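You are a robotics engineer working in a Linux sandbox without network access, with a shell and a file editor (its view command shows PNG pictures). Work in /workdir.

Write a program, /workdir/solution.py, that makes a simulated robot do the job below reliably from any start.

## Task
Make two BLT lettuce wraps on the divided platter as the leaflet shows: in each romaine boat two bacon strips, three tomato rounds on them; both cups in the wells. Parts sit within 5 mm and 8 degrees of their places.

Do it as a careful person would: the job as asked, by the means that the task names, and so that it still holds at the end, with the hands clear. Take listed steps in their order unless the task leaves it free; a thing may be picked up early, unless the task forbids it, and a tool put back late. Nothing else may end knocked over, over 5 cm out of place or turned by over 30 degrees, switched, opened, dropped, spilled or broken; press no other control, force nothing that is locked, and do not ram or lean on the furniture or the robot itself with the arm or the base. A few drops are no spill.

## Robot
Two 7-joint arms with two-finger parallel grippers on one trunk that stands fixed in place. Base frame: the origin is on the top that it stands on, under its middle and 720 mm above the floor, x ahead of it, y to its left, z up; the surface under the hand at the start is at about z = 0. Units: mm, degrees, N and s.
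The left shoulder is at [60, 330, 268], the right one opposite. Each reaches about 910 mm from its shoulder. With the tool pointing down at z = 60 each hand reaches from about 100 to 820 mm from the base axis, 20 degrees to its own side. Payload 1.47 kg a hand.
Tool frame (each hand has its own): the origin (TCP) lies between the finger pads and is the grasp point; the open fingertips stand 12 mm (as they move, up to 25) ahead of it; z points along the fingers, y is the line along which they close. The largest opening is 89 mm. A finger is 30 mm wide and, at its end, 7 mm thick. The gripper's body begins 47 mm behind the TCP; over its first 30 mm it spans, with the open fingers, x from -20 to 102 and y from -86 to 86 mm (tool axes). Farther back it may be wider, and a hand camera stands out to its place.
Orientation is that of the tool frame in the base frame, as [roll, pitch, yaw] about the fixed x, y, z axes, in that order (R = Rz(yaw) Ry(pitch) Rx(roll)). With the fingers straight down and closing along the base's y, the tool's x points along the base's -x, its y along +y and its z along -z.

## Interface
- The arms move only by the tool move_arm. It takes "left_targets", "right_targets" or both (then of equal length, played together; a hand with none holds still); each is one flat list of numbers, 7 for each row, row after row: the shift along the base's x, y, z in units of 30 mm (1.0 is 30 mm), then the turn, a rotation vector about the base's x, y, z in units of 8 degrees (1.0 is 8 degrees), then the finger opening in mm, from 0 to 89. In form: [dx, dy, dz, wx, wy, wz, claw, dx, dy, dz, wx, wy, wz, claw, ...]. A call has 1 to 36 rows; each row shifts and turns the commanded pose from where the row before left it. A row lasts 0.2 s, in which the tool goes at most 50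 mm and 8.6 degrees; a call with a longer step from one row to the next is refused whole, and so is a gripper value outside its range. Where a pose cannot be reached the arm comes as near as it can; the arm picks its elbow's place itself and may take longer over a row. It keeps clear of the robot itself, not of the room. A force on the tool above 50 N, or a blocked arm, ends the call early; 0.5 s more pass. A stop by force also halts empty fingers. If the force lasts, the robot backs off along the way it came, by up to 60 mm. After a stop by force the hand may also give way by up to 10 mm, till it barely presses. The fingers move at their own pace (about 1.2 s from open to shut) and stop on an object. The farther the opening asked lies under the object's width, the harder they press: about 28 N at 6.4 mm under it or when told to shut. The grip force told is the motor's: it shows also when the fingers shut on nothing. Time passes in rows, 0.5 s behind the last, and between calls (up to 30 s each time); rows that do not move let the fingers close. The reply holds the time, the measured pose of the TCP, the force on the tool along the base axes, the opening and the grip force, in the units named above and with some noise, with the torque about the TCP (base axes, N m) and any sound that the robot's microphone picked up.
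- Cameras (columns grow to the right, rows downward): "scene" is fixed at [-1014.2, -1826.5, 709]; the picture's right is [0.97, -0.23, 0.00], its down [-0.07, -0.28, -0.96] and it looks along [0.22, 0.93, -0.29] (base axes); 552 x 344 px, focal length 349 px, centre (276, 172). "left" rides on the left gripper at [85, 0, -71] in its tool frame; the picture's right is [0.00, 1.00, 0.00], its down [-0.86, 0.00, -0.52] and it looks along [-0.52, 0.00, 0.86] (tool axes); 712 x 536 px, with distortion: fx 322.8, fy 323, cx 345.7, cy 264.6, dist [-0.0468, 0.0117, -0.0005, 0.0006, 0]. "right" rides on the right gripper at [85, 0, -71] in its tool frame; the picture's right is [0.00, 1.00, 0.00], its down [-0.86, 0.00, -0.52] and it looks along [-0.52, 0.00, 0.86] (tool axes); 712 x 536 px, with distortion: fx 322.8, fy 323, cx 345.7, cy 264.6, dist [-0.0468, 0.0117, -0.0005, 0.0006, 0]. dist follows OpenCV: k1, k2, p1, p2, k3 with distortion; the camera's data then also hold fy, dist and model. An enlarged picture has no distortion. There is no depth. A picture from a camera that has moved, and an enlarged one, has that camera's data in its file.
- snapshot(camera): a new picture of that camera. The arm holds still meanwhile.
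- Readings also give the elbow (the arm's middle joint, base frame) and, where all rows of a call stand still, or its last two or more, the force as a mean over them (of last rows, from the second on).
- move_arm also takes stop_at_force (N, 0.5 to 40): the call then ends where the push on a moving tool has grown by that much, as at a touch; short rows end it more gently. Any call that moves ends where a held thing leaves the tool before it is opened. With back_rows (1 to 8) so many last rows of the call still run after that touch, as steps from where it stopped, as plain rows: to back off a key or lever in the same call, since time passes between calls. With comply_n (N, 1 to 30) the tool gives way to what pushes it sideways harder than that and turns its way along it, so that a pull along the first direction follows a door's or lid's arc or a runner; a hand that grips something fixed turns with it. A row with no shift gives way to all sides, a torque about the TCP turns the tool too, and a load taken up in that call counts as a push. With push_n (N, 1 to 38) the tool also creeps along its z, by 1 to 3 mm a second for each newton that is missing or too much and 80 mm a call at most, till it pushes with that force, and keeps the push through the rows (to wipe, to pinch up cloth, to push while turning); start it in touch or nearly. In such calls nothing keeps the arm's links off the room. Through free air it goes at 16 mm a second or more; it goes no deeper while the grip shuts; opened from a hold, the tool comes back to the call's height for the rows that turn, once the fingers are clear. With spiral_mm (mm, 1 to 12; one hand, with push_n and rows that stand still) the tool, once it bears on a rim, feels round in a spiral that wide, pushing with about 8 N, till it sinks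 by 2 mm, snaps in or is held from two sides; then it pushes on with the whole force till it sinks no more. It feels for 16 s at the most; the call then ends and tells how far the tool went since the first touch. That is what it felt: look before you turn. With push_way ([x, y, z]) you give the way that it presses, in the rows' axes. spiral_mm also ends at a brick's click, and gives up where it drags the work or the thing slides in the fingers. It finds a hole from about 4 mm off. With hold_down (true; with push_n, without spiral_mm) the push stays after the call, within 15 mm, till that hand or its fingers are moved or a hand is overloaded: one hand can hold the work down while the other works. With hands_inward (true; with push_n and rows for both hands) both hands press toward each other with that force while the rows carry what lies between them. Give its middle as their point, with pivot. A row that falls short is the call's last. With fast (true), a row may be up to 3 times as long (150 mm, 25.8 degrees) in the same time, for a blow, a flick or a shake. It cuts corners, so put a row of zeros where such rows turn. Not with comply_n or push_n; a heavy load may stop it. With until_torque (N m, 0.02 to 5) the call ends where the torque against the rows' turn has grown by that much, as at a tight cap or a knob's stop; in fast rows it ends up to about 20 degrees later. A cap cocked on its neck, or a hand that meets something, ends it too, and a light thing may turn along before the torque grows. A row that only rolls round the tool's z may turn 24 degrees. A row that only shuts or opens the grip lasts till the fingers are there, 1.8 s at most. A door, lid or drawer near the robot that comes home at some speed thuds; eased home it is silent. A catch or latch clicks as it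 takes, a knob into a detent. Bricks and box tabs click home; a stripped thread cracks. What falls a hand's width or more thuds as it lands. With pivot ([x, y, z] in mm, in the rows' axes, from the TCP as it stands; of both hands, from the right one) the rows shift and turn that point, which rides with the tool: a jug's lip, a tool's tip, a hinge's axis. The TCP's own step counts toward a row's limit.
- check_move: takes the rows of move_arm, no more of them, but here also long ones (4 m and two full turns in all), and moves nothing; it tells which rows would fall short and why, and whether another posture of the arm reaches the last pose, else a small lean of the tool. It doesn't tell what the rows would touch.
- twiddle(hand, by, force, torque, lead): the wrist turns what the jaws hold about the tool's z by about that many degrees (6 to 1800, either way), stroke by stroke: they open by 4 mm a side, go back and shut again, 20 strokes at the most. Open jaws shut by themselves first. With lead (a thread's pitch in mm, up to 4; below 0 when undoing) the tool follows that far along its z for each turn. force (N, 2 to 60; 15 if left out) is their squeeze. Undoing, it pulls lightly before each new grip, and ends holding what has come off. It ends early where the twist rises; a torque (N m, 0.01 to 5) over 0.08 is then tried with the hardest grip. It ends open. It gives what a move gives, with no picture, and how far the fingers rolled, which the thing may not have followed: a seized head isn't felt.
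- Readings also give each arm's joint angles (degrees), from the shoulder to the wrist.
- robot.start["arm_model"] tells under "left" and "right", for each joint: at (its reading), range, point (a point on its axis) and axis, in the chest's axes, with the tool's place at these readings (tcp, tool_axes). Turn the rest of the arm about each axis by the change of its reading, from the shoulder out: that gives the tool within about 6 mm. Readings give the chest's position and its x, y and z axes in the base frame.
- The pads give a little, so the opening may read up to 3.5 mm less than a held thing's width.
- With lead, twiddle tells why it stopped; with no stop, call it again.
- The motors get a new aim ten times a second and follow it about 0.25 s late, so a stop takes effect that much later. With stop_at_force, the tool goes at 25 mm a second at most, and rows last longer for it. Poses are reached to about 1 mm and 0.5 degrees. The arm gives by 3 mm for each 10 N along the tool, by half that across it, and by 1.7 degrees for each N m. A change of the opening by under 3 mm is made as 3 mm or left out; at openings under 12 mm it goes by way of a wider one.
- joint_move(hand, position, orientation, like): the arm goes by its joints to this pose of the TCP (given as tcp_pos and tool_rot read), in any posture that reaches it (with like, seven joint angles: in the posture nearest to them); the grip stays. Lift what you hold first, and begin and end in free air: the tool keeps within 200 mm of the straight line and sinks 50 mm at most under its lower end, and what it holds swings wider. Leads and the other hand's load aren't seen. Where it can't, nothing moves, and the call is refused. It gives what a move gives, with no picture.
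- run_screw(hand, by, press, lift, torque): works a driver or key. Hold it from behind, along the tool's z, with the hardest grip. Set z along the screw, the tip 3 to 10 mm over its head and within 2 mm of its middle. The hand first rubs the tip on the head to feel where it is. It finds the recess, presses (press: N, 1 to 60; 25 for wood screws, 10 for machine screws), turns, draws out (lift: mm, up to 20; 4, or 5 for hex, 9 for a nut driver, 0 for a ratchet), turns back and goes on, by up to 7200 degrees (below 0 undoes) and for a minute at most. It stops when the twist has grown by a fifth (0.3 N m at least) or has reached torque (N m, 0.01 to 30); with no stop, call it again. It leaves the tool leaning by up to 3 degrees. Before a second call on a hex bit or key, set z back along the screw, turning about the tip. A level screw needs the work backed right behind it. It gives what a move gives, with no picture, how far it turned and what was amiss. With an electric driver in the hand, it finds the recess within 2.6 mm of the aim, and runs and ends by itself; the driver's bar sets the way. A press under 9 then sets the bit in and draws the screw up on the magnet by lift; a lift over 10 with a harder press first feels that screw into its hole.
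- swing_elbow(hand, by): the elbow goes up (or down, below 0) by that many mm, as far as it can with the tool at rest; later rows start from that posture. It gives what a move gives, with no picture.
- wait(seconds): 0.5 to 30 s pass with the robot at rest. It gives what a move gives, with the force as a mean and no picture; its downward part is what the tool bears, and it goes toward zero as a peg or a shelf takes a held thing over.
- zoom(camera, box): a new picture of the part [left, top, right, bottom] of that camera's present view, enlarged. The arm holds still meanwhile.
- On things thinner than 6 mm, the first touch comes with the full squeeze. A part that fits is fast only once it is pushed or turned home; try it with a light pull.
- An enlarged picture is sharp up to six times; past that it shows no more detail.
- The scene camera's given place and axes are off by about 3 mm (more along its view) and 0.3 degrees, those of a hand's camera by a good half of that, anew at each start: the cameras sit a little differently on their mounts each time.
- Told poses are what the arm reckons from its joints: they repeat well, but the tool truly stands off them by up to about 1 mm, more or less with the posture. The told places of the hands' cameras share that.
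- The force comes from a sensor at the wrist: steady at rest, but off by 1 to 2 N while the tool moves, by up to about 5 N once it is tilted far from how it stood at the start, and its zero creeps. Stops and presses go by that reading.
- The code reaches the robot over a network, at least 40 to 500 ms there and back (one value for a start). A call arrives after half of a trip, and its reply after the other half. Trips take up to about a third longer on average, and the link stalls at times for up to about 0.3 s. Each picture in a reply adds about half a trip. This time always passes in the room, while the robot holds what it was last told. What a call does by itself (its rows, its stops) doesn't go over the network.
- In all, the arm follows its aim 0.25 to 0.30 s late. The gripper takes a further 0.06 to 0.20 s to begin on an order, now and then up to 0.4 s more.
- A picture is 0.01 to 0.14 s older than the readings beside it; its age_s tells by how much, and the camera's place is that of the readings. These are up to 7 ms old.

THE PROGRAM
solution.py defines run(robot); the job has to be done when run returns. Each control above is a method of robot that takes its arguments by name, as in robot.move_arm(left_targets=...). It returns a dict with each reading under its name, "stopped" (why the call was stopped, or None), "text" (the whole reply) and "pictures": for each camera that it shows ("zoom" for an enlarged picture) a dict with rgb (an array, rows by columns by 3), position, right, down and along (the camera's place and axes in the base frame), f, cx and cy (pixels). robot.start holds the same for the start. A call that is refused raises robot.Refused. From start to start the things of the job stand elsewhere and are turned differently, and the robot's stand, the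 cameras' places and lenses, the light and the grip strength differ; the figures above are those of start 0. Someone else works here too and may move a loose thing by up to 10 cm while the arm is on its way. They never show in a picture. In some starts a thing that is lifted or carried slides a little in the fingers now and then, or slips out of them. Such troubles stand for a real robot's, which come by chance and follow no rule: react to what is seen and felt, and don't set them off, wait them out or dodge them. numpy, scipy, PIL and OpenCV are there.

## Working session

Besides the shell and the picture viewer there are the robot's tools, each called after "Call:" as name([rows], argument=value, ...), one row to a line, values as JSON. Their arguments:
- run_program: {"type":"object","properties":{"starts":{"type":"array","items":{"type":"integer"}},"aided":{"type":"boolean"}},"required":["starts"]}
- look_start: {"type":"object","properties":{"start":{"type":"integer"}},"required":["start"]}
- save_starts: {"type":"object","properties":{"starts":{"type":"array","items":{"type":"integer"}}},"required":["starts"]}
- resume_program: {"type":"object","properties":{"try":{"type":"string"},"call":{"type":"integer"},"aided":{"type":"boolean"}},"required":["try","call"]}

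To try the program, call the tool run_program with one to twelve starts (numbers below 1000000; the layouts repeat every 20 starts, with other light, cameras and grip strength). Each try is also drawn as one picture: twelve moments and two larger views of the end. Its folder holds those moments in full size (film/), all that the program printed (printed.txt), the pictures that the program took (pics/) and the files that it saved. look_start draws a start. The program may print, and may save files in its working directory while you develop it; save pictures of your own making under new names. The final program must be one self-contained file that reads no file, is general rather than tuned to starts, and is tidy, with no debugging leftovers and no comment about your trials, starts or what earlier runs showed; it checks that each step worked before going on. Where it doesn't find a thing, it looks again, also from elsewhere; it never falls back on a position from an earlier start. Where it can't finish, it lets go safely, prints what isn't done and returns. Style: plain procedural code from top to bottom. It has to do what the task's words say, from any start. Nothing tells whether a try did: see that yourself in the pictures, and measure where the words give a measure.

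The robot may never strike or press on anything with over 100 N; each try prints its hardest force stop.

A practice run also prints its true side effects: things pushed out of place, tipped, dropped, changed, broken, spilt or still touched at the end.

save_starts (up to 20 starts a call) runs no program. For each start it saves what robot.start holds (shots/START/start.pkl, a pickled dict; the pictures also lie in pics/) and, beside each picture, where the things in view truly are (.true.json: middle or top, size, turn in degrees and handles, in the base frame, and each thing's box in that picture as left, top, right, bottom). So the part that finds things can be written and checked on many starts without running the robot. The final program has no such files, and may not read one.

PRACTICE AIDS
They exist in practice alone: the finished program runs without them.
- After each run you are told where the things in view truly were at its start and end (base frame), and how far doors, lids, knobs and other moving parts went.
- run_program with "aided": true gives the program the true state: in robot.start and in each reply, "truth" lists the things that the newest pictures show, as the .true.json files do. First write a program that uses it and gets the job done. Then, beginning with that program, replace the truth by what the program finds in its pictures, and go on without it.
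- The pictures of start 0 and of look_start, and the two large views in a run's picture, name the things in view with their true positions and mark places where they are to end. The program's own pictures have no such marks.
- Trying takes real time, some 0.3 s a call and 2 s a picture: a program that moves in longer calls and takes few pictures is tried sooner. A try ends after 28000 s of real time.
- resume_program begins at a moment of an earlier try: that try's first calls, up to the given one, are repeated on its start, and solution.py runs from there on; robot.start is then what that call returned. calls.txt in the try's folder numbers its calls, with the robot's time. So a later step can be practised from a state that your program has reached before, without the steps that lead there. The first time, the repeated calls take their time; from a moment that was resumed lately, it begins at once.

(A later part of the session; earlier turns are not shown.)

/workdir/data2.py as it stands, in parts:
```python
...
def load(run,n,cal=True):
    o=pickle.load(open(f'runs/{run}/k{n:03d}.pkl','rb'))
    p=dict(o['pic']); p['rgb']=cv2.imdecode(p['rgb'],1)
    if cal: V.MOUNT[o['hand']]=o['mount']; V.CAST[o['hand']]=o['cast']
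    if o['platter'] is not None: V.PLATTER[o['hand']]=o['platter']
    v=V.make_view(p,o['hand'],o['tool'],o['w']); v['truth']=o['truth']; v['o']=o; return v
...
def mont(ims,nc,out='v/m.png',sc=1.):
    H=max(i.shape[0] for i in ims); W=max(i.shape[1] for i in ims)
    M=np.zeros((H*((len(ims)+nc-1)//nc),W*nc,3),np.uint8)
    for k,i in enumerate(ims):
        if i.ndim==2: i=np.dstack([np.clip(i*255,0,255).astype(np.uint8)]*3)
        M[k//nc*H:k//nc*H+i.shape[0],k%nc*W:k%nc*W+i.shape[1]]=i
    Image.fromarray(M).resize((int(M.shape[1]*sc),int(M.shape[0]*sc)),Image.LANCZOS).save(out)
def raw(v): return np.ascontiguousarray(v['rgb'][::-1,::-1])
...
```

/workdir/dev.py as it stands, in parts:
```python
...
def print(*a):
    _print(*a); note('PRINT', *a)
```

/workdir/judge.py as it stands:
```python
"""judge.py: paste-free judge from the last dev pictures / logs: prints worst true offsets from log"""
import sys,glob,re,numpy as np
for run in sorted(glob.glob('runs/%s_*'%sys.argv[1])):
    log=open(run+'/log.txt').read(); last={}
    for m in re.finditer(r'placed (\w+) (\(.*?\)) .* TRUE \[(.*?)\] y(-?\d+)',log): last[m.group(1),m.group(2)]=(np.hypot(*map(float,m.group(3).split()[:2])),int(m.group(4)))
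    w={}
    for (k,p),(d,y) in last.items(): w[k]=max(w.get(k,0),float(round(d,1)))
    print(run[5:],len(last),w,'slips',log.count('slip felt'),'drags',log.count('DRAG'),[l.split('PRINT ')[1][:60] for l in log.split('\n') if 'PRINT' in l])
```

Call:
run_program(starts=[243,255,254,256,260,261,262,263], aided=true)

```text
start 243: the program ran to its end; ended at 1545 s after 815 calls; force stops 0; side effects: none; picture: runs/049_start243/film.png
truly, at the start (base frame, mm): romaine boat middle [360.0, 418.0, 19.0], turned 74.0 degrees; crisp bacon strip middle [377.0, -295.0, 18.0], turned 0.0 degrees; crisp bacon strip middle [439.0, -295.0, 18.0], turned 0.0 degrees; roma tomato round middle [319.0, -271.0, 12.0], turned 171.0 degrees; roma tomato round middle [317.0, -401.0, 12.0], turned -90.0 degrees; romaine boat middle [384.0, 235.0, 21.0], turned -90.0 degrees; crisp bacon strip middle [377.0, -435.0, 18.0], turned 0.0 degrees; crisp bacon strip middle [439.0, -435.0, 18.0], turned 0.0 degrees; roma tomato round middle [317.0, -473.0, 12.0], turned -90.0 degrees; roma tomato round middle [241.0, -452.0, 12.0], turned -41.0 degrees; special sauce cup middle [251.0, 297.0, 25.0], turned -90.0 degrees; pickle cup middle [224.0, 176.0, 25.0], turned 149.0 degrees; lettuce wrap leaflet middle [605.0, -50.0, 133.0], turned -90.0 degrees; divided platter middle [335.0, -50.0, 7.0], turned -90.0 degrees; green prep board middle [353.0, 263.0, 4.0], turned -90.0 degrees; bacon rack board middle [345.0, -365.0, 8.0], turned -90.0 degrees
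truly, at the end (base frame, mm): romaine boat middle [336.0, 44.0, 19.0], turned -90.0 degrees; crisp bacon strip middle [337.0, 59.0, 11.0], turned -90.0 degrees; crisp bacon strip middle [338.0, -132.0, 11.0], turned 90.0 degrees; roma tomato round middle [296.0, -146.0, 17.0], turned 170.0 degrees; roma tomato round middle [380.0, -146.0, 17.0], turned 58.0 degrees; roma tomato round middle [380.0, 46.0, 17.0], turned -90.0 degrees; romaine boat middle [336.0, -146.0, 19.0], turned -91.0 degrees; crisp bacon strip middle [337.0, 29.0, 11.0], turned -90.0 degrees; crisp bacon strip middle [337.0, -161.0, 11.0], turned -90.0 degrees; roma tomato round middle [337.0, 47.0, 17.0], turned -160.0 degrees; roma tomato round middle [340.0, -146.0, 17.0], turned 132.0 degrees; roma tomato round middle [295.0, 45.0, 17.0], turned -40.0 degrees; special sauce cup middle [264.0, 155.0, 25.0], turned 11.0 degrees; pickle cup middle [387.0, -50.0, 23.0], turned -178.0 degrees; green prep board middle [353.0, 263.0, 4.0], turned -90.0 degrees; divided platter middle [335.0, -50.0, 7.0], turned -90.0 degrees
boat: the boat has slipped
boat: the boat has slipped
pickle: the pickle has slipped
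pickle: the arm fell short
sauce: the sauce has slipped
sauce: the sauce isn't where it was seen
sauce: the sauce isn't where it was seen
sauce: the sauce isn't where it was seen
sauce: the sauce isn't where it was seen
sauce: the sauce isn't where it was seen
sauce: the arm fell short
breaking off: the arm fell short
breaking off: the arm fell short
not done: 1 of 1 places for sauce

start 255: the program ran to its end; ended at 1128 s after 745 calls; force stops 0; side effects: none; picture: runs/049_start255/film.png
truly, at the start (base frame, mm): romaine boat middle [382.0, 459.0, 21.0], turned -90.0 degrees; crisp bacon strip middle [373.0, -195.0, 18.0], turned -2.0 degrees; crisp bacon strip middle [435.0, -197.0, 18.0], turned -2.0 degrees; roma tomato round middle [238.0, -361.0, 12.0], turned 150.0 degrees; roma tomato round middle [309.0, -299.0, 12.0], turned -92.0 degrees; romaine boat middle [382.0, 337.0, 21.0], turned -90.0 degrees; crisp bacon strip middle [368.0, -335.0, 18.0], turned -2.0 degrees; crisp bacon strip middle [430.0, -337.0, 18.0], turned -2.0 degrees; roma tomato round middle [307.0, -371.0, 12.0], turned -92.0 degrees; roma tomato round middle [246.0, -188.0, 12.0], turned -92.0 degrees; roma tomato round middle [203.0, -281.0, 10.0], turned 136.0 degrees; special sauce cup middle [248.0, 398.0, 25.0], turned -90.0 degrees; pickle cup middle [221.0, 263.0, 25.0], turned -31.0 degrees; lettuce wrap leaflet middle [605.0, 50.0, 133.0], turned -90.0 degrees; divided platter middle [335.0, 50.0, 7.0], turned -90.0 degrees; green prep board middle [350.0, 365.0, 4.0], turned -90.0 degrees
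truly, at the end (base frame, mm): romaine boat middle [336.0, 146.0, 19.0], turned -90.0 degrees; crisp bacon strip middle [338.0, 161.0, 11.0], turned -90.0 degrees; crisp bacon strip middle [339.0, 130.0, 11.0], turned -90.0 degrees; roma tomato round middle [337.0, -47.0, 17.0], turned 161.0 degrees; roma tomato round middle [379.0, -46.0, 17.0], turned 85.0 degrees; roma tomato round middle [379.0, 145.0, 17.0], turned -90.0 degrees; romaine boat middle [335.0, -48.0, 19.0], turned -91.0 degrees; crisp bacon strip middle [338.0, -34.0, 11.0], turned -91.0 degrees; crisp bacon strip middle [336.0, -63.0, 11.0], turned -91.0 degrees; roma tomato round middle [338.0, 145.0, 17.0], turned -153.0 degrees; roma tomato round middle [296.0, 144.0, 17.0], turned -79.0 degrees; roma tomato round middle [297.0, -47.0, 17.0], turned 140.0 degrees; special sauce cup middle [284.0, 50.0, 23.0], turned -142.0 degrees; pickle cup middle [386.0, 50.0, 23.0], turned -64.0 degrees; divided platter middle [335.0, 50.0, 7.0], turned -90.0 degrees; lettuce wrap leaflet middle [605.0, 50.0, 133.0], turned -90.0 degrees
boat: the boat has slipped
boat: the boat isn't where it was seen
tomato: stopped in row 12 (right hand): the arm was blocked (arm near the robot's body)
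pickle: the pickle has slipped
a tomato has left its place
a tomato has left its place
sauce: the sauce has slipped
a tomato has left its place

start 254: the program ran to its end; ended at 1108 s after 681 calls; force stops 0; side effects: none; picture: runs/049_start254/film.png
truly, at the start (base frame, mm): romaine boat middle [382.0, 409.0, 21.0], turned -90.0 degrees; crisp bacon strip middle [379.0, -270.0, 18.0], turned 1.0 degrees; crisp bacon strip middle [441.0, -268.0, 18.0], turned 1.0 degrees; roma tomato round middle [237.0, -295.0, 12.0], turned 76.0 degrees; roma tomato round middle [319.0, -305.0, 12.0], turned -89.0 degrees; roma tomato round middle [323.0, -229.0, 12.0], turned 59.0 degrees; romaine boat middle [382.0, 287.0, 21.0], turned -90.0 degrees; crisp bacon strip middle [382.0, -410.0, 18.0], turned 1.0 degrees; crisp bacon strip middle [444.0, -408.0, 18.0], turned 1.0 degrees; roma tomato round middle [313.0, -391.0, 12.0], turned -137.0 degrees; roma tomato round middle [216.0, -414.0, 10.0], turned -149.0 degrees; roma tomato round middle [209.0, -218.0, 10.0], turned -92.0 degrees; special sauce cup middle [207.0, 306.0, 23.0], turned -103.0 degrees; lettuce wrap leaflet middle [608.0, 40.0, 133.0], turned -89.0 degrees; divided platter middle [335.0, 0.0, 7.0], turned -90.0 degrees; bacon rack board middle [348.0, -340.0, 8.0], turned -89.0 degrees
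truly, at the end (base frame, mm): romaine boat middle [337.0, 95.0, 19.0], turned -90.0 degrees; crisp bacon strip middle [341.0, 109.0, 11.0], turned 90.0 degrees; crisp bacon strip middle [340.0, 80.0, 11.0], turned 90.0 degrees; roma tomato round middle [380.0, -96.0, 17.0], turned 84.0 degrees; roma tomato round middle [381.0, 96.0, 17.0], turned -89.0 degrees; roma tomato round middle [297.0, -97.0, 17.0], turned 120.0 degrees; romaine boat middle [335.0, -97.0, 19.0], turned -90.0 degrees; crisp bacon strip middle [338.0, -82.0, 11.0], turned 89.0 degrees; crisp bacon strip middle [338.0, -112.0, 11.0], turned 90.0 degrees; roma tomato round middle [338.0, 95.0, 17.0], turned -157.0 degrees; roma tomato round middle [337.0, -96.0, 17.0], turned -142.0 degrees; roma tomato round middle [297.0, 95.0, 17.0], turned -121.0 degrees; special sauce cup middle [283.0, 0.0, 23.0], turned -114.0 degrees; pickle cup middle [386.0, 0.0, 23.0], turned -96.0 degrees; divided platter middle [335.0, 0.0, 7.0], turned -90.0 degrees; lettuce wrap leaflet middle [608.0, 40.0, 133.0], turned -89.0 degrees
boat: the boat has slipped
pickle: the pickle has slipped
pickle: the pickle has slipped

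start 256: the program ran to its end; ended at 891 s after 633 calls; force stops 0; side effects: none; picture: runs/049_start256/film.png
truly, at the start (base frame, mm): romaine boat middle [396.0, 391.0, 21.0], turned 46.0 degrees; crisp bacon strip middle [377.0, -295.0, 18.0], turned 0.0 degrees; crisp bacon strip middle [439.0, -295.0, 18.0], turned 0.0 degrees; roma tomato round middle [288.0, -267.0, 12.0], turned 174.0 degrees; roma tomato round middle [317.0, -329.0, 12.0], turned -90.0 degrees; roma tomato round middle [317.0, -401.0, 12.0], turned -90.0 degrees; romaine boat middle [423.0, 220.0, 21.0], turned -89.0 degrees; crisp bacon strip middle [377.0, -435.0, 18.0], turned 0.0 degrees; crisp bacon strip middle [439.0, -435.0, 18.0], turned 0.0 degrees; roma tomato round middle [283.0, -477.0, 12.0], turned 24.0 degrees; roma tomato round middle [221.0, -298.0, 12.0], turned 172.0 degrees; roma tomato round middle [251.0, -387.0, 12.0], turned -45.0 degrees; special sauce cup middle [248.0, 298.0, 25.0], turned -90.0 degrees; pickle cup middle [221.0, 153.0, 25.0], turned -93.0 degrees; green prep board middle [350.0, 265.0, 4.0], turned -90.0 degrees; divided platter middle [335.0, -50.0, 7.0], turned -90.0 degrees
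truly, at the end (base frame, mm): romaine boat middle [336.0, 44.0, 19.0], turned -90.0 degrees; crisp bacon strip middle [338.0, 60.0, 11.0], turned -90.0 degrees; crisp bacon strip middle [337.0, -132.0, 11.0], turned -89.0 degrees; roma tomato round middle [338.0, 46.0, 17.0], turned 173.0 degrees; roma tomato round middle [337.0, -146.0, 17.0], turned -90.0 degrees; roma tomato round middle [380.0, 45.0, 17.0], turned -90.0 degrees; romaine boat middle [335.0, -147.0, 19.0], turned -90.0 degrees; crisp bacon strip middle [338.0, 29.0, 11.0], turned 91.0 degrees; crisp bacon strip middle [338.0, -161.0, 11.0], turned -90.0 degrees; roma tomato round middle [296.0, 45.0, 17.0], turned -46.0 degrees; roma tomato round middle [295.0, -146.0, 17.0], turned 178.0 degrees; roma tomato round middle [380.0, -146.0, 17.0], turned -56.0 degrees; special sauce cup middle [282.0, -49.0, 23.0], turned 137.0 degrees; pickle cup middle [387.0, -50.0, 23.0], turned -154.0 degrees; divided platter middle [335.0, -50.0, 7.0], turned -90.0 degrees; lettuce wrap leaflet middle [611.0, -107.0, 133.0], turned -90.0 degrees
boat: the boat has slipped
sauce: the sauce has slipped
sauce: the sauce has slipped

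start 260: the program ran to its end; ended at 1195 s after 787 calls; force stops 0; side effects: none; picture: runs/049_start260/film.png
truly, at the start (base frame, mm): romaine boat middle [350.0, 370.0, 20.0], turned -1.0 degrees; crisp bacon strip middle [320.0, -347.0, 18.0], turned -1.0 degrees; crisp bacon strip middle [382.0, -348.0, 18.0], turned -1.0 degrees; roma tomato round middle [260.0, -380.0, 12.0], turned -91.0 degrees; roma tomato round middle [258.0, -452.0, 12.0], turned -91.0 degrees; romaine boat middle [326.0, 189.0, 21.0], turned -91.0 degrees; crisp bacon strip middle [317.0, -487.0, 18.0], turned -1.0 degrees; crisp bacon strip middle [379.0, -488.0, 18.0], turned -1.0 degrees; special sauce cup middle [192.0, 252.0, 25.0], turned -91.0 degrees; pickle cup middle [255.0, 99.0, 25.0], turned 89.0 degrees; lettuce wrap leaflet middle [562.0, -72.0, 133.0], turned -91.0 degrees; divided platter middle [285.0, -100.0, 7.0], turned -90.0 degrees; green prep board middle [294.0, 218.0, 4.0], turned -91.0 degrees; bacon rack board middle [287.0, -416.0, 8.0], turned -91.0 degrees
truly, at the end (base frame, mm): romaine boat middle [286.0, -3.0, 19.0], turned -90.0 degrees; crisp bacon strip middle [289.0, 13.0, 11.0], turned -91.0 degrees; crisp bacon strip middle [288.0, -18.0, 11.0], turned -91.0 degrees; roma tomato round middle [288.0, -195.0, 17.0], turned 35.0 degrees; roma tomato round middle [328.0, -4.0, 17.0], turned -98.0 degrees; roma tomato round middle [287.0, -3.0, 17.0], turned -83.0 degrees; romaine boat middle [285.0, -196.0, 19.0], turned -91.0 degrees; crisp bacon strip middle [289.0, -181.0, 11.0], turned -91.0 degrees; crisp bacon strip middle [288.0, -212.0, 11.0], turned -91.0 degrees; roma tomato round middle [330.0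, -195.0, 17.0], turned -79.0 degrees; roma tomato round middle [247.0, -196.0, 17.0], turned -12.0 degrees; roma tomato round middle [247.0, -3.0, 17.0], turned -3.0 degrees; special sauce cup middle [232.0, -100.0, 23.0], turned -147.0 degrees; pickle cup middle [336.0, -100.0, 23.0], turned 94.0 degrees; divided platter middle [285.0, -100.0, 7.0], turned -90.0 degrees; bacon rack board middle [287.0, -416.0, 8.0], turned -91.0 degrees
boat: the boat has slipped
boat: the boat has slipped
boat: the boat has slipped
pickle: the pickle has slipped
pickle: the pickle has slipped
a tomato has left its place
a tomato has left its place
a tomato has left its place
sauce: the sauce has slipped

start 261: the program ran to its end; ended at 1102 s after 776 calls; force stops 0; side effects: none; picture: runs/049_start261/film.png
truly, at the start (base frame, mm): romaine boat middle [392.0, 418.0, 20.0], turned 107.0 degrees; crisp bacon strip middle [327.0, -295.0, 18.0], turned 0.0 degrees; crisp bacon strip middle [389.0, -295.0, 18.0], turned 0.0 degrees; roma tomato round middle [263.0, -384.0, 12.0], turned 127.0 degrees; roma tomato round middle [260.0, -456.0, 12.0], turned 145.0 degrees; romaine boat middle [388.0, 229.0, 21.0], turned 95.0 degrees; crisp bacon strip middle [327.0, -435.0, 18.0], turned 0.0 degrees; crisp bacon strip middle [389.0, -435.0, 18.0], turned 0.0 degrees; roma tomato round middle [194.0, -477.0, 12.0], turned 155.0 degrees; roma tomato round middle [164.0, -365.0, 11.0], turned 115.0 degrees; lettuce wrap leaflet middle [555.0, -50.0, 133.0], turned -90.0 degrees; green prep board middle [300.0, 265.0, 4.0], turned -90.0 degrees; divided platter middle [285.0, -50.0, 7.0], turned -90.0 degrees; bacon rack board middle [295.0, -365.0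, 8.0], turned -90.0 degrees
truly, at the end (base frame, mm): romaine boat middle [285.0, 45.0, 19.0], turned -89.0 degrees; crisp bacon strip middle [286.0, 60.0, 11.0], turned -89.0 degrees; crisp bacon strip middle [288.0, -132.0, 11.0], turned 90.0 degrees; roma tomato round middle [330.0, -146.0, 17.0], turned 64.0 degrees; roma tomato round middle [329.0, 47.0, 17.0], turned 107.0 degrees; roma tomato round middle [286.0, 46.0, 17.0], turned 115.0 degrees; romaine boat middle [285.0, -146.0, 19.0], turned -91.0 degrees; crisp bacon strip middle [287.0, 31.0, 11.0], turned 90.0 degrees; crisp bacon strip middle [287.0, -162.0, 11.0], turned -91.0 degrees; roma tomato round middle [244.0, 46.0, 17.0], turned 154.0 degrees; roma tomato round middle [286.0, -146.0, 17.0], turned -147.0 degrees; roma tomato round middle [245.0, -145.0, 17.0], turned 92.0 degrees; special sauce cup middle [233.0, -49.0, 23.0], turned -109.0 degrees; pickle cup middle [336.0, -50.0, 23.0], turned 155.0 degrees; divided platter middle [285.0, -50.0, 7.0], turned -90.0 degrees; lettuce wrap leaflet middle [555.0, -50.0, 133.0], turned -90.0 degrees
boat: the boat has slipped
boat: the boat has slipped
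pickle: the pickle isn't where it was seen
pickle: the pickle has slipped

start 262: the program ran to its end; ended at 800 s after 594 calls; force stops 0; side effects: none; picture: runs/049_start262/film.png
truly, at the start (base frame, mm): romaine boat middle [410.0, 376.0, 21.0], turned -70.0 degrees; crisp bacon strip middle [387.0, -290.0, 18.0], turned 1.0 degrees; crisp bacon strip middle [449.0, -290.0, 18.0], turned 1.0 degrees; roma tomato round middle [326.0, -306.0, 12.0], turned -72.0 degrees; roma tomato round middle [317.0, -367.0, 12.0], turned 83.0 degrees; romaine boat middle [382.0, 237.0, 21.0], turned -90.0 degrees; crisp bacon strip middle [388.0, -430.0, 18.0], turned 1.0 degrees; crisp bacon strip middle [450.0, -429.0, 18.0], turned 1.0 degrees; roma tomato round middle [329.0, -469.0, 12.0], turned -89.0 degrees; roma tomato round middle [223.0, -269.0, 11.0], turned -155.0 degrees; roma tomato round middle [215.0, -332.0, 9.0], turned -89.0 degrees; special sauce cup middle [235.0, 274.0, 25.0], turned -83.0 degrees; pickle cup middle [248.0, 173.0, 25.0], turned -90.0 degrees; lettuce wrap leaflet middle [609.0, -69.0, 133.0], turned -92.0 degrees; divided platter middle [335.0, -50.0, 7.0], turned -90.0 degrees; bacon rack board middle [356.0, -361.0, 8.0], turned -89.0 degrees
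truly, at the end (base frame, mm): romaine boat middle [336.0, 45.0, 19.0], turned -92.0 degrees; crisp bacon strip middle [338.0, 59.0, 11.0], turned -91.0 degrees; crisp bacon strip middle [338.0, -132.0, 11.0], turned 90.0 degrees; roma tomato round middle [379.0, -147.0, 17.0], turned -62.0 degrees; roma tomato round middle [295.0, 46.0, 17.0], turned 36.0 degrees; roma tomato round middle [380.0, 45.0, 17.0], turned 82.0 degrees; romaine boat middle [334.0, -146.0, 19.0], turned -91.0 degrees; crisp bacon strip middle [339.0, 30.0, 11.0], turned 88.0 degrees; crisp bacon strip middle [339.0, -161.0, 11.0], turned 90.0 degrees; roma tomato round middle [337.0, 45.0, 17.0], turned -148.0 degrees; roma tomato round middle [337.0, -148.0, 17.0], turned -161.0 degrees; roma tomato round middle [296.0, -146.0, 17.0], turned -87.0 degrees; special sauce cup middle [283.0, -50.0, 23.0], turned -139.0 degrees; pickle cup middle [388.0, -50.0, 23.0], turned -140.0 degrees; divided platter middle [335.0, -50.0, 7.0], turned -90.0 degrees; lettuce wrap leaflet middle [609.0, -69.0, 133.0], turned -92.0 degrees
boat: the boat has slipped
sauce: the sauce has slipped

start 263: the program ran to its end; ended at 908 s after 694 calls; force stops 0; side effects: none; picture: runs/049_start263/film.png
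truly, at the start (base frame, mm): romaine boat middle [360.0, 418.0, 19.0], turned 74.0 degrees; crisp bacon strip middle [377.0, -295.0, 18.0], turned 0.0 degrees; crisp bacon strip middle [439.0, -295.0, 18.0], turned 0.0 degrees; roma tomato round middle [319.0, -271.0, 12.0], turned 171.0 degrees; roma tomato round middle [248.0, -317.0, 12.0], turned 71.0 degrees; roma tomato round middle [317.0, -401.0, 12.0], turned -90.0 degrees; romaine boat middle [384.0, 235.0, 21.0], turned -90.0 degrees; crisp bacon strip middle [377.0, -435.0, 18.0], turned 0.0 degrees; crisp bacon strip middle [439.0, -435.0, 18.0], turned 0.0 degrees; roma tomato round middle [317.0, -473.0, 12.0], turned -90.0 degrees; roma tomato round middle [219.0, -239.0, 12.0], turned 159.0 degrees; roma tomato round middle [241.0, -452.0, 12.0], turned -41.0 degrees; special sauce cup middle [251.0, 297.0, 25.0], turned -90.0 degrees; pickle cup middle [224.0, 176.0, 25.0], turned 149.0 degrees; lettuce wrap leaflet middle [605.0, -50.0, 133.0], turned -90.0 degrees; divided platter middle [335.0, -50.0, 7.0], turned -90.0 degrees
truly, at the end (base frame, mm): romaine boat middle [332.0, 47.0, 19.0], turned -90.0 degrees; crisp bacon strip middle [337.0, 62.0, 11.0], turned -89.0 degrees; crisp bacon strip middle [339.0, -131.0, 11.0], turned 90.0 degrees; roma tomato round middle [339.0, 47.0, 17.0], turned 175.0 degrees; roma tomato round middle [339.0, -146.0, 17.0], turned 81.0 degrees; roma tomato round middle [379.0, 46.0, 17.0], turned -90.0 degrees; romaine boat middle [335.0, -147.0, 19.0], turned -91.0 degrees; crisp bacon strip middle [336.0, 32.0, 11.0], turned 90.0 degrees; crisp bacon strip middle [338.0, -161.0, 11.0], turned 90.0 degrees; roma tomato round middle [294.0, 46.0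, 17.0], turned -140.0 degrees; roma tomato round middle [295.0, -146.0, 17.0], turned 143.0 degrees; roma tomato round middle [380.0, -146.0, 17.0], turned -41.0 degrees; special sauce cup middle [284.0, -50.0, 23.0], turned -132.0 degrees; pickle cup middle [386.0, -50.0, 23.0], turned 109.0 degrees; divided platter middle [335.0, -50.0, 7.0], turned -90.0 degrees; lettuce wrap leaflet middle [605.0, -50.0, 133.0], turned -90.0 degrees
sauce: the sauce has slipped
sauce: the sauce has slipped
sauce: the sauce has slipped
a tomato has left its place
```

```bash
cd /workdir; python3 judge.py 049 | cut -c1-150; grep -v -E "follow|placed|seen .* 0\.[0-4][0-9] " runs/049_start243/log.txt | awk '/INJECT pickle/{f=1} f' | sed -E 's/ +/ /g' | cut -c1-150 | awk 'NR<=75'
```

```text
049_start243 13 {'boat': 2.2, 'bacon': 3.2, 'tomato': 2.2, 'pickle': 0} slips 5 drags 0 ['boat: the boat has slipped', 'boat: the boat has slipped', '
049_start254 14 {'boat': 2.2, 'bacon': 3.2, 'tomato': 2.0, 'pickle': 1.0, 'sauce': 0} slips 3 drags 0 ['boat: the boat has slipped', 'pickle: the pick
049_start255 14 {'boat': 2.0, 'bacon': 3.6, 'tomato': 2.2, 'pickle': 1.0, 'sauce': 1.0} slips 3 drags 3 ['boat: the boat has slipped', "boat: the boat
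049_start256 14 {'boat': 2.2, 'bacon': 2.2, 'tomato': 2.0, 'pickle': 0, 'sauce': 1.4} slips 4 drags 0 ['boat: the boat has slipped', 'sauce: the sauce
049_start260 14 {'boat': 1.4, 'bacon': 2.0, 'tomato': 1.4, 'pickle': 1.0, 'sauce': 1.0} slips 7 drags 3 ['boat: the boat has slipped', 'boat: the boat
049_start261 14 {'boat': 1.0, 'bacon': 2.2, 'tomato': 3.0, 'pickle': 1.0, 'sauce': 1.0} slips 3 drags 1 ['boat: the boat has slipped', 'boat: the boat
049_start262 14 {'boat': 1.4, 'bacon': 3.0, 'tomato': 2.2, 'pickle': 1.0, 'sauce': 0} slips 2 drags 0 ['boat: the boat has slipped', 'sauce: the sauce
049_start263 14 {'boat': 3.2, 'bacon': 2.2, 'tomato': 3.0, 'pickle': 1.0, 'sauce': 1.0} slips 3 drags 3 ['sauce: the sauce has slipped', 'sauce: the s
 954.0 #123 INJECT pickle [-35.0 121.5 81.7]
 954.0 #123 slip felt [298.8 72.0 88.6] 51.70 0.00
 955.9 #124 held pickle [1.3 -0.1 25.3] [12.4 -3.7] 0.28 0.00 | err [89.2 -116.0 22.7] t12
 958.5 #125 held pickle [0.9 -0.2 24.6] [-9.9 2.4] 0.40 0.10 | err [89.1 -116.1 58.9] t12
 961.0 #125 PRINT pickle: the pickle has slipped
 962.6 #126 seen pickle [286.0 69.9 22.3] h0 t3 1.00 False
 962.6 #126 PICK pickle [286.0 69.9 22.3] h0 t3 140
 968.0 #127 measured pickle [297.7 64.8 43.3] h-0 t11 0.92 | err [0.7 -1.2 2.3] t12
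 971.5 #128 measured pickle [298.0 64.9 43.5] h-1 t12 0.92 | err [1.0 -1.1 2.5] t12
 984.0 #128 grip pickle 52.00 54.40 17.80
 984.0 #129 held pickle [-0.4 -3.2 24.4] [-0.1 -14.9] 0.91 17.80 | err [0.8 -1.3 2.5] t12
 989.4 #130 held pickle [-0.5 -3.2 25.4] [-0.3 -15.3] 0.90 17.90 | err [1.6 0.5 1.8] t1
 996.0 #130 INJECT pickle [50.8 1.6 59.5]
 996.0 #130 slip felt [384.7 -47.8 66.5] 52.40 0.30
 997.1 #130 short left [385.5 -46.9 64.7] [384.5 -47.7 60.0] [60 15 -10 132 17 23 35]
 998.3 #130 short left [386.3 -45.5 61.0] [384.5 -47.7 60.0] [59 16 -10 132 18 22 35]
 999.5 #130 short left [382.6 -50.2 56.4] [384.5 -47.7 60.0] [59 16 -9 132 18 21 34]
 999.5 #130 PRINT pickle: the arm fell short
1007.5 #131 seen pickle [386.6 -50.4 22.1] h0 t1 1.00 False
1017.0 #134 seen sauce [248.0 297.4 23.1] h-1 t2 1.00 False
1017.0 #134 seen sauce [378.8 51.5 23.0] h-4 t24 0.50 False
1017.0 #134 PICK sauce [248.0 297.4 23.1] h-1 t2 190
1021.0 #134 posture left True [55 -33 -36 137 -20 72 30]
1030.9 #135 measured sauce [252.7 297.3 27.9] h0 t1 0.92 | err [1.7 0.3 2.9] t0
1033.8 #136 measured sauce [251.4 296.9 25.6] h-3 t1 0.92 | err [0.4 -0.1 0.6] t0
1045.8 #136 grip sauce 52.00 54.70 17.30
1045.8 #137 held sauce [-0.6 -0.3 24.3] [0.4 -0.6] 1.00 17.30 | err [0.0 -0.6 0.6] t0
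1045.8 #137 spot [262.0 223.0] 76.33
1051.1 #138 held sauce [-0.8 -0.4 24.9] [0.5 -0.8] 0.98 17.50 | err [0.2 -0.7 0.5] t0
1065.2 #138 posture left False [-74 27 122 126 156 -71 -129]
1072.1 #139 seen sauce [261.1 224.1 23.2] h1 t2 0.93 False
1072.1 #139 seen sauce [267.4 62.7 22.9] h-4 t18 0.54 False
1072.1 #139 PICK sauce [261.1 224.1 23.2] h1 t2 180
1076.9 #140 measured sauce [261.0 224.3 23.9] h4 t1 0.93 | err [-1.0 0.3 -1.1] t0
1080.1 #141 measured sauce [261.1 224.4 24.0] h3 t1 0.93 | err [-0.9 0.4 -1.0] t0
1092.0 #141 grip sauce 52.00 54.40 17.80
1092.0 #142 held sauce [-0.3 -0.3 24.8] [-0.6 -0.1] 1.00 17.80 | err [-1.1 0.8 -1.0] t0
1101.5 #142 INJECT sauce [-55.5 45.1 81.9]
1101.5 #142 slip felt [278.3 -4.4 88.9] 52.40 0.00
1102.9 #143 held sauce [-0.1 -0.4 25.5] [-8.7 0.1] 0.24 0.10 | err [36.5 -38.0 32.4] t51
1105.4 #144 held sauce [-0.5 -0.3 23.9] [3.8 -0.4] 0.13 0.00 | err [35.9 -38.2 68.9] t51
1108.1 #144 PRINT sauce: the sauce has slipped
1110.0 #145 seen sauce [238.4 -61.7 22.8] h1 t40 0.50 False
1114.5 #146 seen sauce [265.9 -128.5 22.7] h-2 t26 0.51 False
1114.5 #146 seen sauce [416.1 -187.6 23.3] h14 t36 0.64 False
1119.2 #147 seen sauce [378.8 51.6 22.9] h-4 t24 0.51 False
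1123.5 #148 seen sauce [274.1 -119.6 23.3] h-6 t19 0.51 False
1123.5 #148 seen sauce [550.0 -185.9 23.0] h-1 t31 0.58 False
1123.5 #148 seen sauce [377.9 -63.0 23.1] h-5 t32 0.50 False
1123.5 #148 seen sauce [433.9 -175.6 23.3] h-5 t33 0.65 False
1146.4 #152 seen sauce [269.2 -145.6 22.9] h5 t11 0.50 False
1146.4 #152 seen sauce [383.6 -37.8 22.9] h-2 t23 0.60 False
1152.9 #153 seen sauce [329.6 52.1 22.8] h5 t17 0.76 False
1155.7 #154 seen sauce [267.5 -119.7 22.9] h1 t17 0.50 False
1160.8 #155 seen sauce [293.2 -7.6 23.3] h3 t13 0.58 False
1166.2 #156 seen sauce [240.8 -10.8 23.4] h0 t26 0.54 False
1179.2 #158 seen sauce [235.6 -15.9 23.4] h-2 t36 1.00 False
1179.2 #158 seen sauce [292.7 -147.7 23.2] h0 t1 0.54 False
1179.2 #158 seen sauce [387.4 -38.3 23.0] h2 t21 0.62 False
1179.2 #158 PICK sauce [235.6 -15.9 23.4] h-2 t36 170
1184.3 #158 posture left False [45 -28 16 138 8 68 56]
1189.7 #159 measured sauce [230.1 -8.8 11.2] h-2 t40 0.25 | err [-15.9 3.2 -20.8] t51
1189.7 #159 PRINT sauce: the sauce isn't where it was seen
1198.5 #161 seen sauce [265.7 -129.2 22.6] h-2 t25 0.50 False
1198.5 #161 seen sauce [414.8 -188.4 23.2] h4 t35 0.50 False
1198.5 #161 seen sauce [311.1 19.5 23.0] h4 t43 0.69 False
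1198.5 #161 seen sauce [348.1 -190.1 23.1] h12 t38 0.57 False
1204.0 #162 seen sauce [378.7 51.4 22.9] h-5 t24 0.50 False
1208.5 #163 seen sauce [550.5 -186.2 23.0] h-1 t32 0.51 False
1208.5 #163 seen sauce [434.4 -175.7 23.4] h-5 t33 0.65 False
1233.1 #167 seen sauce [383.2 -37.1 22.8] h5 t21 0.57 False
1240.0 #168 seen sauce [329.7 51.5 22.7] h-5 t17 0.72 False
1247.7 #170 seen sauce [293.5 -0.6 23.2] h-4 t19 0.55 False
1264.7 #173 seen sauce [235.6 -16.1 23.4] h-1 t37 0.98 False
1264.7 #173 seen sauce [292.7 -147.8 23.2] h0 t1 0.50 False
```

```bash
cd /workdir && grep -v -E "follow|placed|seen " runs/049_start243/log.txt | tail -n 22 | sed -E 's/ +/ /g' | cut -c1-150; cat > t4.py <<'EOF'
from data2 import *
r='049_start243'
mont([raw(load(r,k)) for k in (145,158,159,174)],2,sc=0.8)
print([t for t in load(r,159)['truth'] if 'sauce' in t['name']])
EOF
python3 t4.py
```

```text
1369.1 #189 posture left False [9 -36 40 138 24 73 36]
1407.4 #196 PICK sauce [235.7 -15.9 23.4] h-2 t37 170
1414.3 #197 measured sauce [229.9 -8.6 10.7] h-1 t40 0.24 | err [-16.1 3.4 -21.3] t51
1414.3 #197 PRINT sauce: the sauce isn't where it was seen
1477.7 #209 PICK sauce [240.9 -11.9 23.3] h2 t49 90
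1485.5 #210 measured sauce [245.5 -12.8 33.7] h-2 t49 0.83 | err [-0.5 -0.8 1.7] t51
1487.8 #211 measured sauce [245.4 -12.6 33.7] h-7 t50 0.86 | err [-0.6 -0.6 1.7] t51
1503.0 #211 grip sauce 52.00 54.00 17.90
1503.0 #212 held sauce [-12.0 0.2 18.4] [-44.7 -34.7] 0.60 17.90 | err [-0.6 -0.3 1.8] t51
1503.0 #212 spot [268.0 167.6] 181.53
1509.8 #212 short left [263.8 130.3 86.3] [267.2 167.9 86.5] [68 -39 -62 180 -64 11 -1]
1511.6 #212 short left [266.5 149.1 86.3] [267.2 167.9 86.5] [68 -63 -84 181 -89 32 4]
1512.7 #212 short left [267.7 149.6 86.1] [267.2 167.9 86.5] [68 -64 -85 181 -90 32 4]
1512.7 #212 PRINT sauce: the arm fell short
1526.9 #212 short left [268.5 148.6 92.4] [268.5 148.6 130.0] [68 -74 -86 181 -90 43 4]
1528.1 #212 short left [268.5 148.6 92.4] [268.5 148.6 130.0] [68 -74 -86 181 -90 43 4]
1528.1 #212 PRINT breaking off: the arm fell short
1538.3 #212 short left [268.5 148.6 92.4] [268.5 148.6 130.0] [68 -74 -86 181 -90 43 4]
1539.6 #212 short left [268.5 148.6 92.4] [268.5 148.6 130.0] [68 -74 -86 181 -90 43 4]
1539.6 #212 PRINT breaking off: the arm fell short
1544.7 #212 PRINT not done: 1 of 1 places for sauce
1544.7 #212 END cpu 122
[{'name': 'special sauce cup', 'centre': [246.0, -12.0, 32.0], 'size': [56.0, 56.0, 33.0], 'yaw': -9.0, 'tilt': 51, 'foot_top_z': [-5.0, 70.0]}]
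```

View /workdir/v/m.png

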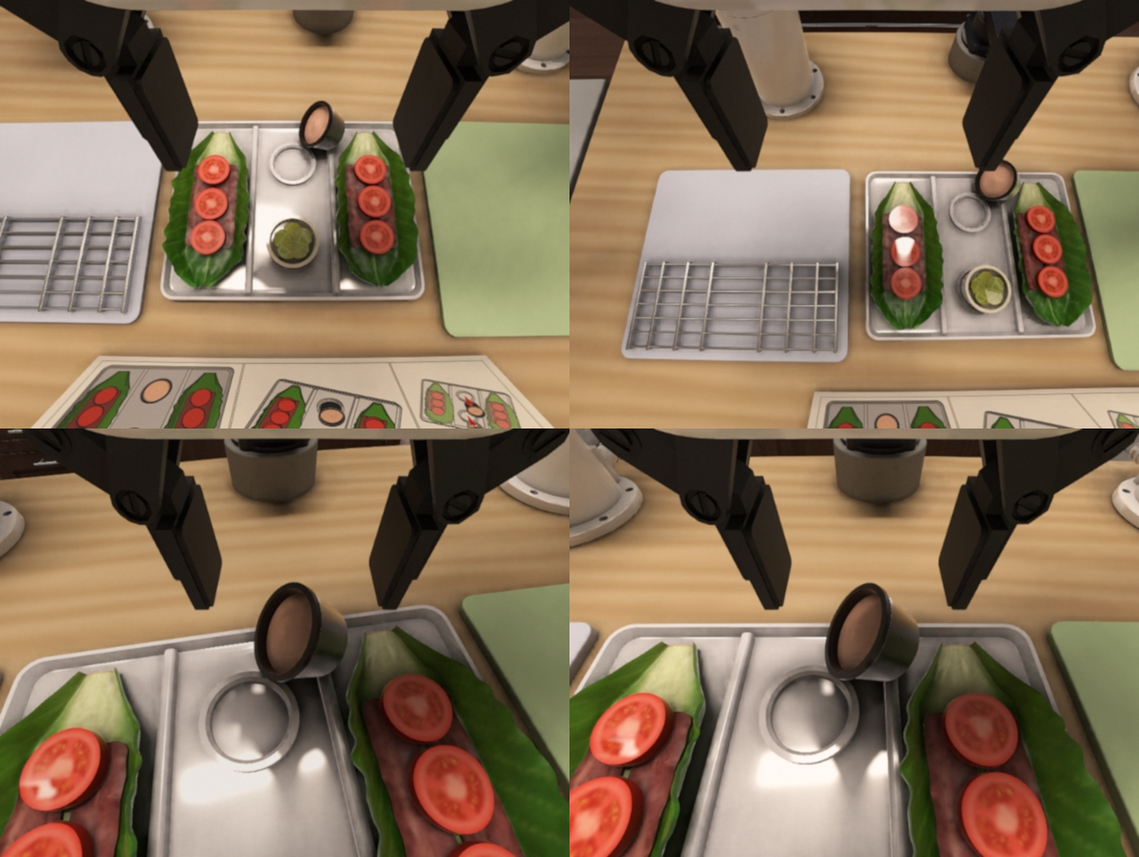

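```bash
cd /workdir && for f in $(grep -l "was blocked" runs/0[34]*/log.txt); do echo $f; grep -v -E "follow|seen " $f | grep -B4 -A2 "was blocked" | sed -E 's/ +/ /g' | cut -c1-150 | head -8; done | head -60; grep -n -i "blocked" runs/049_start255/calls.txt | head -3
```

```text
runs/046_start222/log.txt
 500.3 #89 PICK tomato [216.3 -333.3 12.1] h0 t16 170
 502.0 #89 posture right True [13 -28 -16 138 -8 69 2]
 511.5 #90 measured tomato [217.8 -333.2 14.0] h-2 t17 1.00
 514.0 #91 measured tomato [215.4 -332.3 9.3] h-1 t14 1.00
 519.5 #91 PRINT tomato: stopped in row 19 (right hand): the arm was blocked (arm near the robot's body)
 523.9 #91 posture right False [-104 25 122 125 158 -70 -142]
 536.2 #93 PICK tomato [325.6 -304.8 12.1] h-0 t5 220
runs/048_start255/log.txt
1186.5 #202 PICK tomato [203.8 -280.4 12.1] h-0 t17 180
1188.5 #202 posture right True [21 -26 -8 138 -4 68 16]
1196.9 #203 measured tomato [203.6 -280.9 11.5] h1 t17 1.00 | err [0.6 0.1 1.5] t18
1199.7 #204 measured tomato [202.6 -281.4 9.5] h1 t16 1.00 | err [-0.4 -0.4 -0.5] t18
1204.8 #204 PRINT tomato: stopped in row 15 (right hand): the arm was blocked (arm near the robot's body)
1209.5 #204 posture right False [-92 20 126 125 162 -69 -138]
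1221.1 #206 PICK tomato [203.0 -280.9 12.0] h-0 t17 180
runs/049_start255/log.txt
 668.9 #103 PICK tomato [203.1 -280.7 12.1] h-0 t17 180
 671.6 #103 posture right True [16 -26 -4 138 -2 68 13]
 679.9 #104 measured tomato [203.8 -280.9 12.9] h1 t18 1.00 | err [1.8 0.1 2.9] t17
 682.8 #105 measured tomato [201.6 -281.4 8.8] h-1 t16 1.00 | err [-0.4 -0.4 -1.2] t17
 687.1 #105 PRINT tomato: stopped in row 12 (right hand): the arm was blocked (arm near the robot's body)
 691.7 #105 posture right False [-92 21 125 125 162 -69 -138]
 705.9 #107 PICK tomato [202.6 -281.0 12.1] h-0 t17 180
```

```bash
cd /workdir && cat > t5.py <<'EOF'
import glob,re,pickle,numpy as np
NAME={'boat':'romaine boat','bacon':'crisp bacon strip','tomato':'roma tomato round','pickle':'pickle cup','sauce':'special sauce cup'}
from collections import defaultdict
F=defaultdict(list); N=defaultdict(int)
for f in sorted(glob.glob('runs/04[789]_*/log.txt')):
    run=f.split('/')[1]; cache={}
    for m in re.finditer(r'#(\d+) +seen (\w+) \[(.*?)\] h\S+ t(\d+) (\S+) False',open(f).read()):
        n,k,p,q=int(m.group(1)),m.group(2),np.array(m.group(3).split(),float),float(m.group(5))
        if q<0.5: continue
        if n not in cache: cache={n:pickle.load(open(f'runs/{run}/k{n:03d}.pkl','rb'))['truth']}
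        d=min([np.linalg.norm(p[:2]-t['centre'][:2]) for t in cache[n] if t['name']==NAME[k]]+[999])
        N[k]+=1
        if d>35: F[k].append((q,run[:3]+run[-4:],n,p[:2].round().astype(int).tolist()))
for k in N: print(k,N[k],len(F[k]),sorted(F[k],reverse=True)[:6])
EOF
python3 t5.py
```

```text
boat 247 0 []
bacon 402 46 [(0.54, '049t263', 44, [408, -758]), (0.54, '049t263', 37, [408, -758]), (0.54, '049t263', 30, [408, -758]), (0.54, '049t262', 30, [407, -759]), (0.54, '049t261', 51, [357, -758]), (0.54, '049t260', 58, [357, -808])]
tomato 701 63 [(0.67, '047t252', 173, [566, -148]), (0.62, '048t256', 169, [570, -124]), (0.62, '047t252', 146, [566, -148]), (0.61, '048t256', 137, [570, -125]), (0.61, '047t252', 173, [568, -246]), (0.61, '047t252', 162, [566, -148])]
pickle 101 0 []
sauce 588 470 [(0.85, '049t243', 178, [270, -177]), (0.76, '049t243', 153, [330, 52]), (0.76, '048t243', 346, [330, 52]), (0.74, '049t243', 206, [330, 52]), (0.74, '049t243', 191, [330, 52]), (0.74, '048t243', 518, [265, -174])]
```

```bash
cd /workdir && awk '$0 ~ /6(7[0-9]|8[0-9]|9[0-5])\.[0-9]/' runs/049_start255/calls.txt | cut -c1-220 | head -24; grep -E "#10[6-9] |#11[0-2] " runs/049_start255/log.txt | grep -v -E "follow|seen" | sed -E 's/ +/ /g' | cut -c1-150; grep -E "#9[1-3] " runs/046_start222/log.txt | cut -c1-120; grep -h "posture right False \[-" runs/04[6-9]*/log.txt | awk '{print $6,$7,$8,$9,$10,$11,$12}' | head -30 | tr '\n' ' '
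```

```text
441 671.6 s move_arm
442 676.6 s joint_move
443 678.8 s move_arm
444 679.9 s move_arm
445 680.2 s snapshot
446 682.8 s move_arm
447 683.0 s snapshot
448 684.1 s move_arm
449 687.1 s move_arm
450 688.9 s move_arm
451 689.9 s move_arm
452 691.7 s move_arm
 705.9 #107 PICK tomato [202.6 -281.0 12.1] h-0 t17 180
 708.5 #107 posture right True [25 -43 -11 148 -8 74 18]
 717.0 #108 measured tomato [200.8 -281.2 7.9] h-0 t16 1.00 | err [-1.2 -0.2 -2.1] t17
 719.9 #109 measured tomato [200.5 -281.1 6.9] h-0 t15 1.00 | err [-1.5 -0.1 -3.1] t17
 725.3 #109 ground 8.2 True
 734.5 #109 grip tomato 37.60 38.00 0.50
 734.5 #110 held tomato [-0.2 1.0 25.6] [-23.3 -1.3] 1.00 0.50 | err [-1.1 -0.2 -3.1] t17
 734.5 #110 spot [268.0 -275.1] 65.68
 739.0 #111 held tomato [-0.5 0.6 25.4] [-24.2 -1.1] 1.00 0.10 | err [-2.4 -0.9 -2.2] t2
 751.8 #111 posture right False [95 -28 -60 125 155 -72 -128]
 514.0 #91 measured tomato [215.4 -332.3 9.3] h-1 t14 1.00
 519.5 #91 PRINT tomato: stopped in row 19 (right hand): the arm was blocked (arm near the robot's body)
 523.9 #91 posture right False [-104 25 122 125 158 -70 -142]
 532.8 #92 follow 1.00 0.34 [-0.0 -0.1 -0.0]
 532.8 #92   seen tomato [326.3 -305.8 12.0] h0 t2 1.00 False
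 532.8 #92   seen tomato [557.0 -158.6 12.0] h-0 t1 0.45 False
 532.8 #92   seen tomato [553.9 -256.5 11.9] h0 t3 0.38 False
 532.8 #92   seen tomato [547.0 -82.8 11.9] h-0 t1 0.13 False
 536.2 #93   seen tomato [216.0 -332.1 12.0] h-1 t16 1.00 False
 536.2 #93   seen tomato [382.5 -721.4 12.6] h0 t5 0.62 False
 536.2 #93   seen tomato [206.9 -743.7 12.7] h0 t6 0.25 False
 536.2 #93   seen tomato [345.2 -729.5 12.5] h0 t5 0.26 False
 536.2 #93   seen tomato [325.6 -304.8 12.1] h-0 t5 0.78 False
 536.2 #93   seen tomato [289.6 -737.7 12.6] h0 t6 0.26 False
 536.2 #93   seen tomato [246.5 -740.1 12.5] h0 t7 0.18 False
 536.2 #93 PICK tomato [325.6 -304.8 12.1] h-0 t5 220
[-67 -27 59 126 -156 -71 106] [-113 34 120 126 150 -74 -141] [-97 -26 58 126 -156 -71 130] [-85 28 122 126 155 -71 -126] [-104 25 122 125 158 -70 -142] [-100 29 121 126 155 -72 -137] [-84 27 121 126 156 -71 -125] [-96 26 122 125 156 -71 -132] [-94 28 122 126 155 -71 -118] [-89 30 121 126 153 -72 -133] [-103 30 121 126 154 -72 -129] [-94 27 121 126 155 -71 -101] [-98 -27 58 126 -156 -71 135] [-98 -28 59 126 -155 -71 124] [-91 36 141 138 -23 72 62] [-102 -28 59 126 -154 -72 130] [-118 34 120 127 150 -74 -140] [-100 -26 58 126 -157 -70 125] [-1 -32 32 138 18 70 21] [-96 27 122 126 156 -71 -132] [-7 -42 47 137 31 76 23] [-14 -53 54 135 40 85 21] [-105 28 121 126 155 -71 -131] [-68 24 87 94 156 -85 -138] [-5 -36 38 138 23 72 21] [-107 29 121 126 154 -72 -130] [-72 26 88 94 154 -87 -138] [-85 26 121 125 156 -71 -126] [-90 -28 59 126 -155 -72 128] [-13 -53 53 136 40 84 21] 
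```

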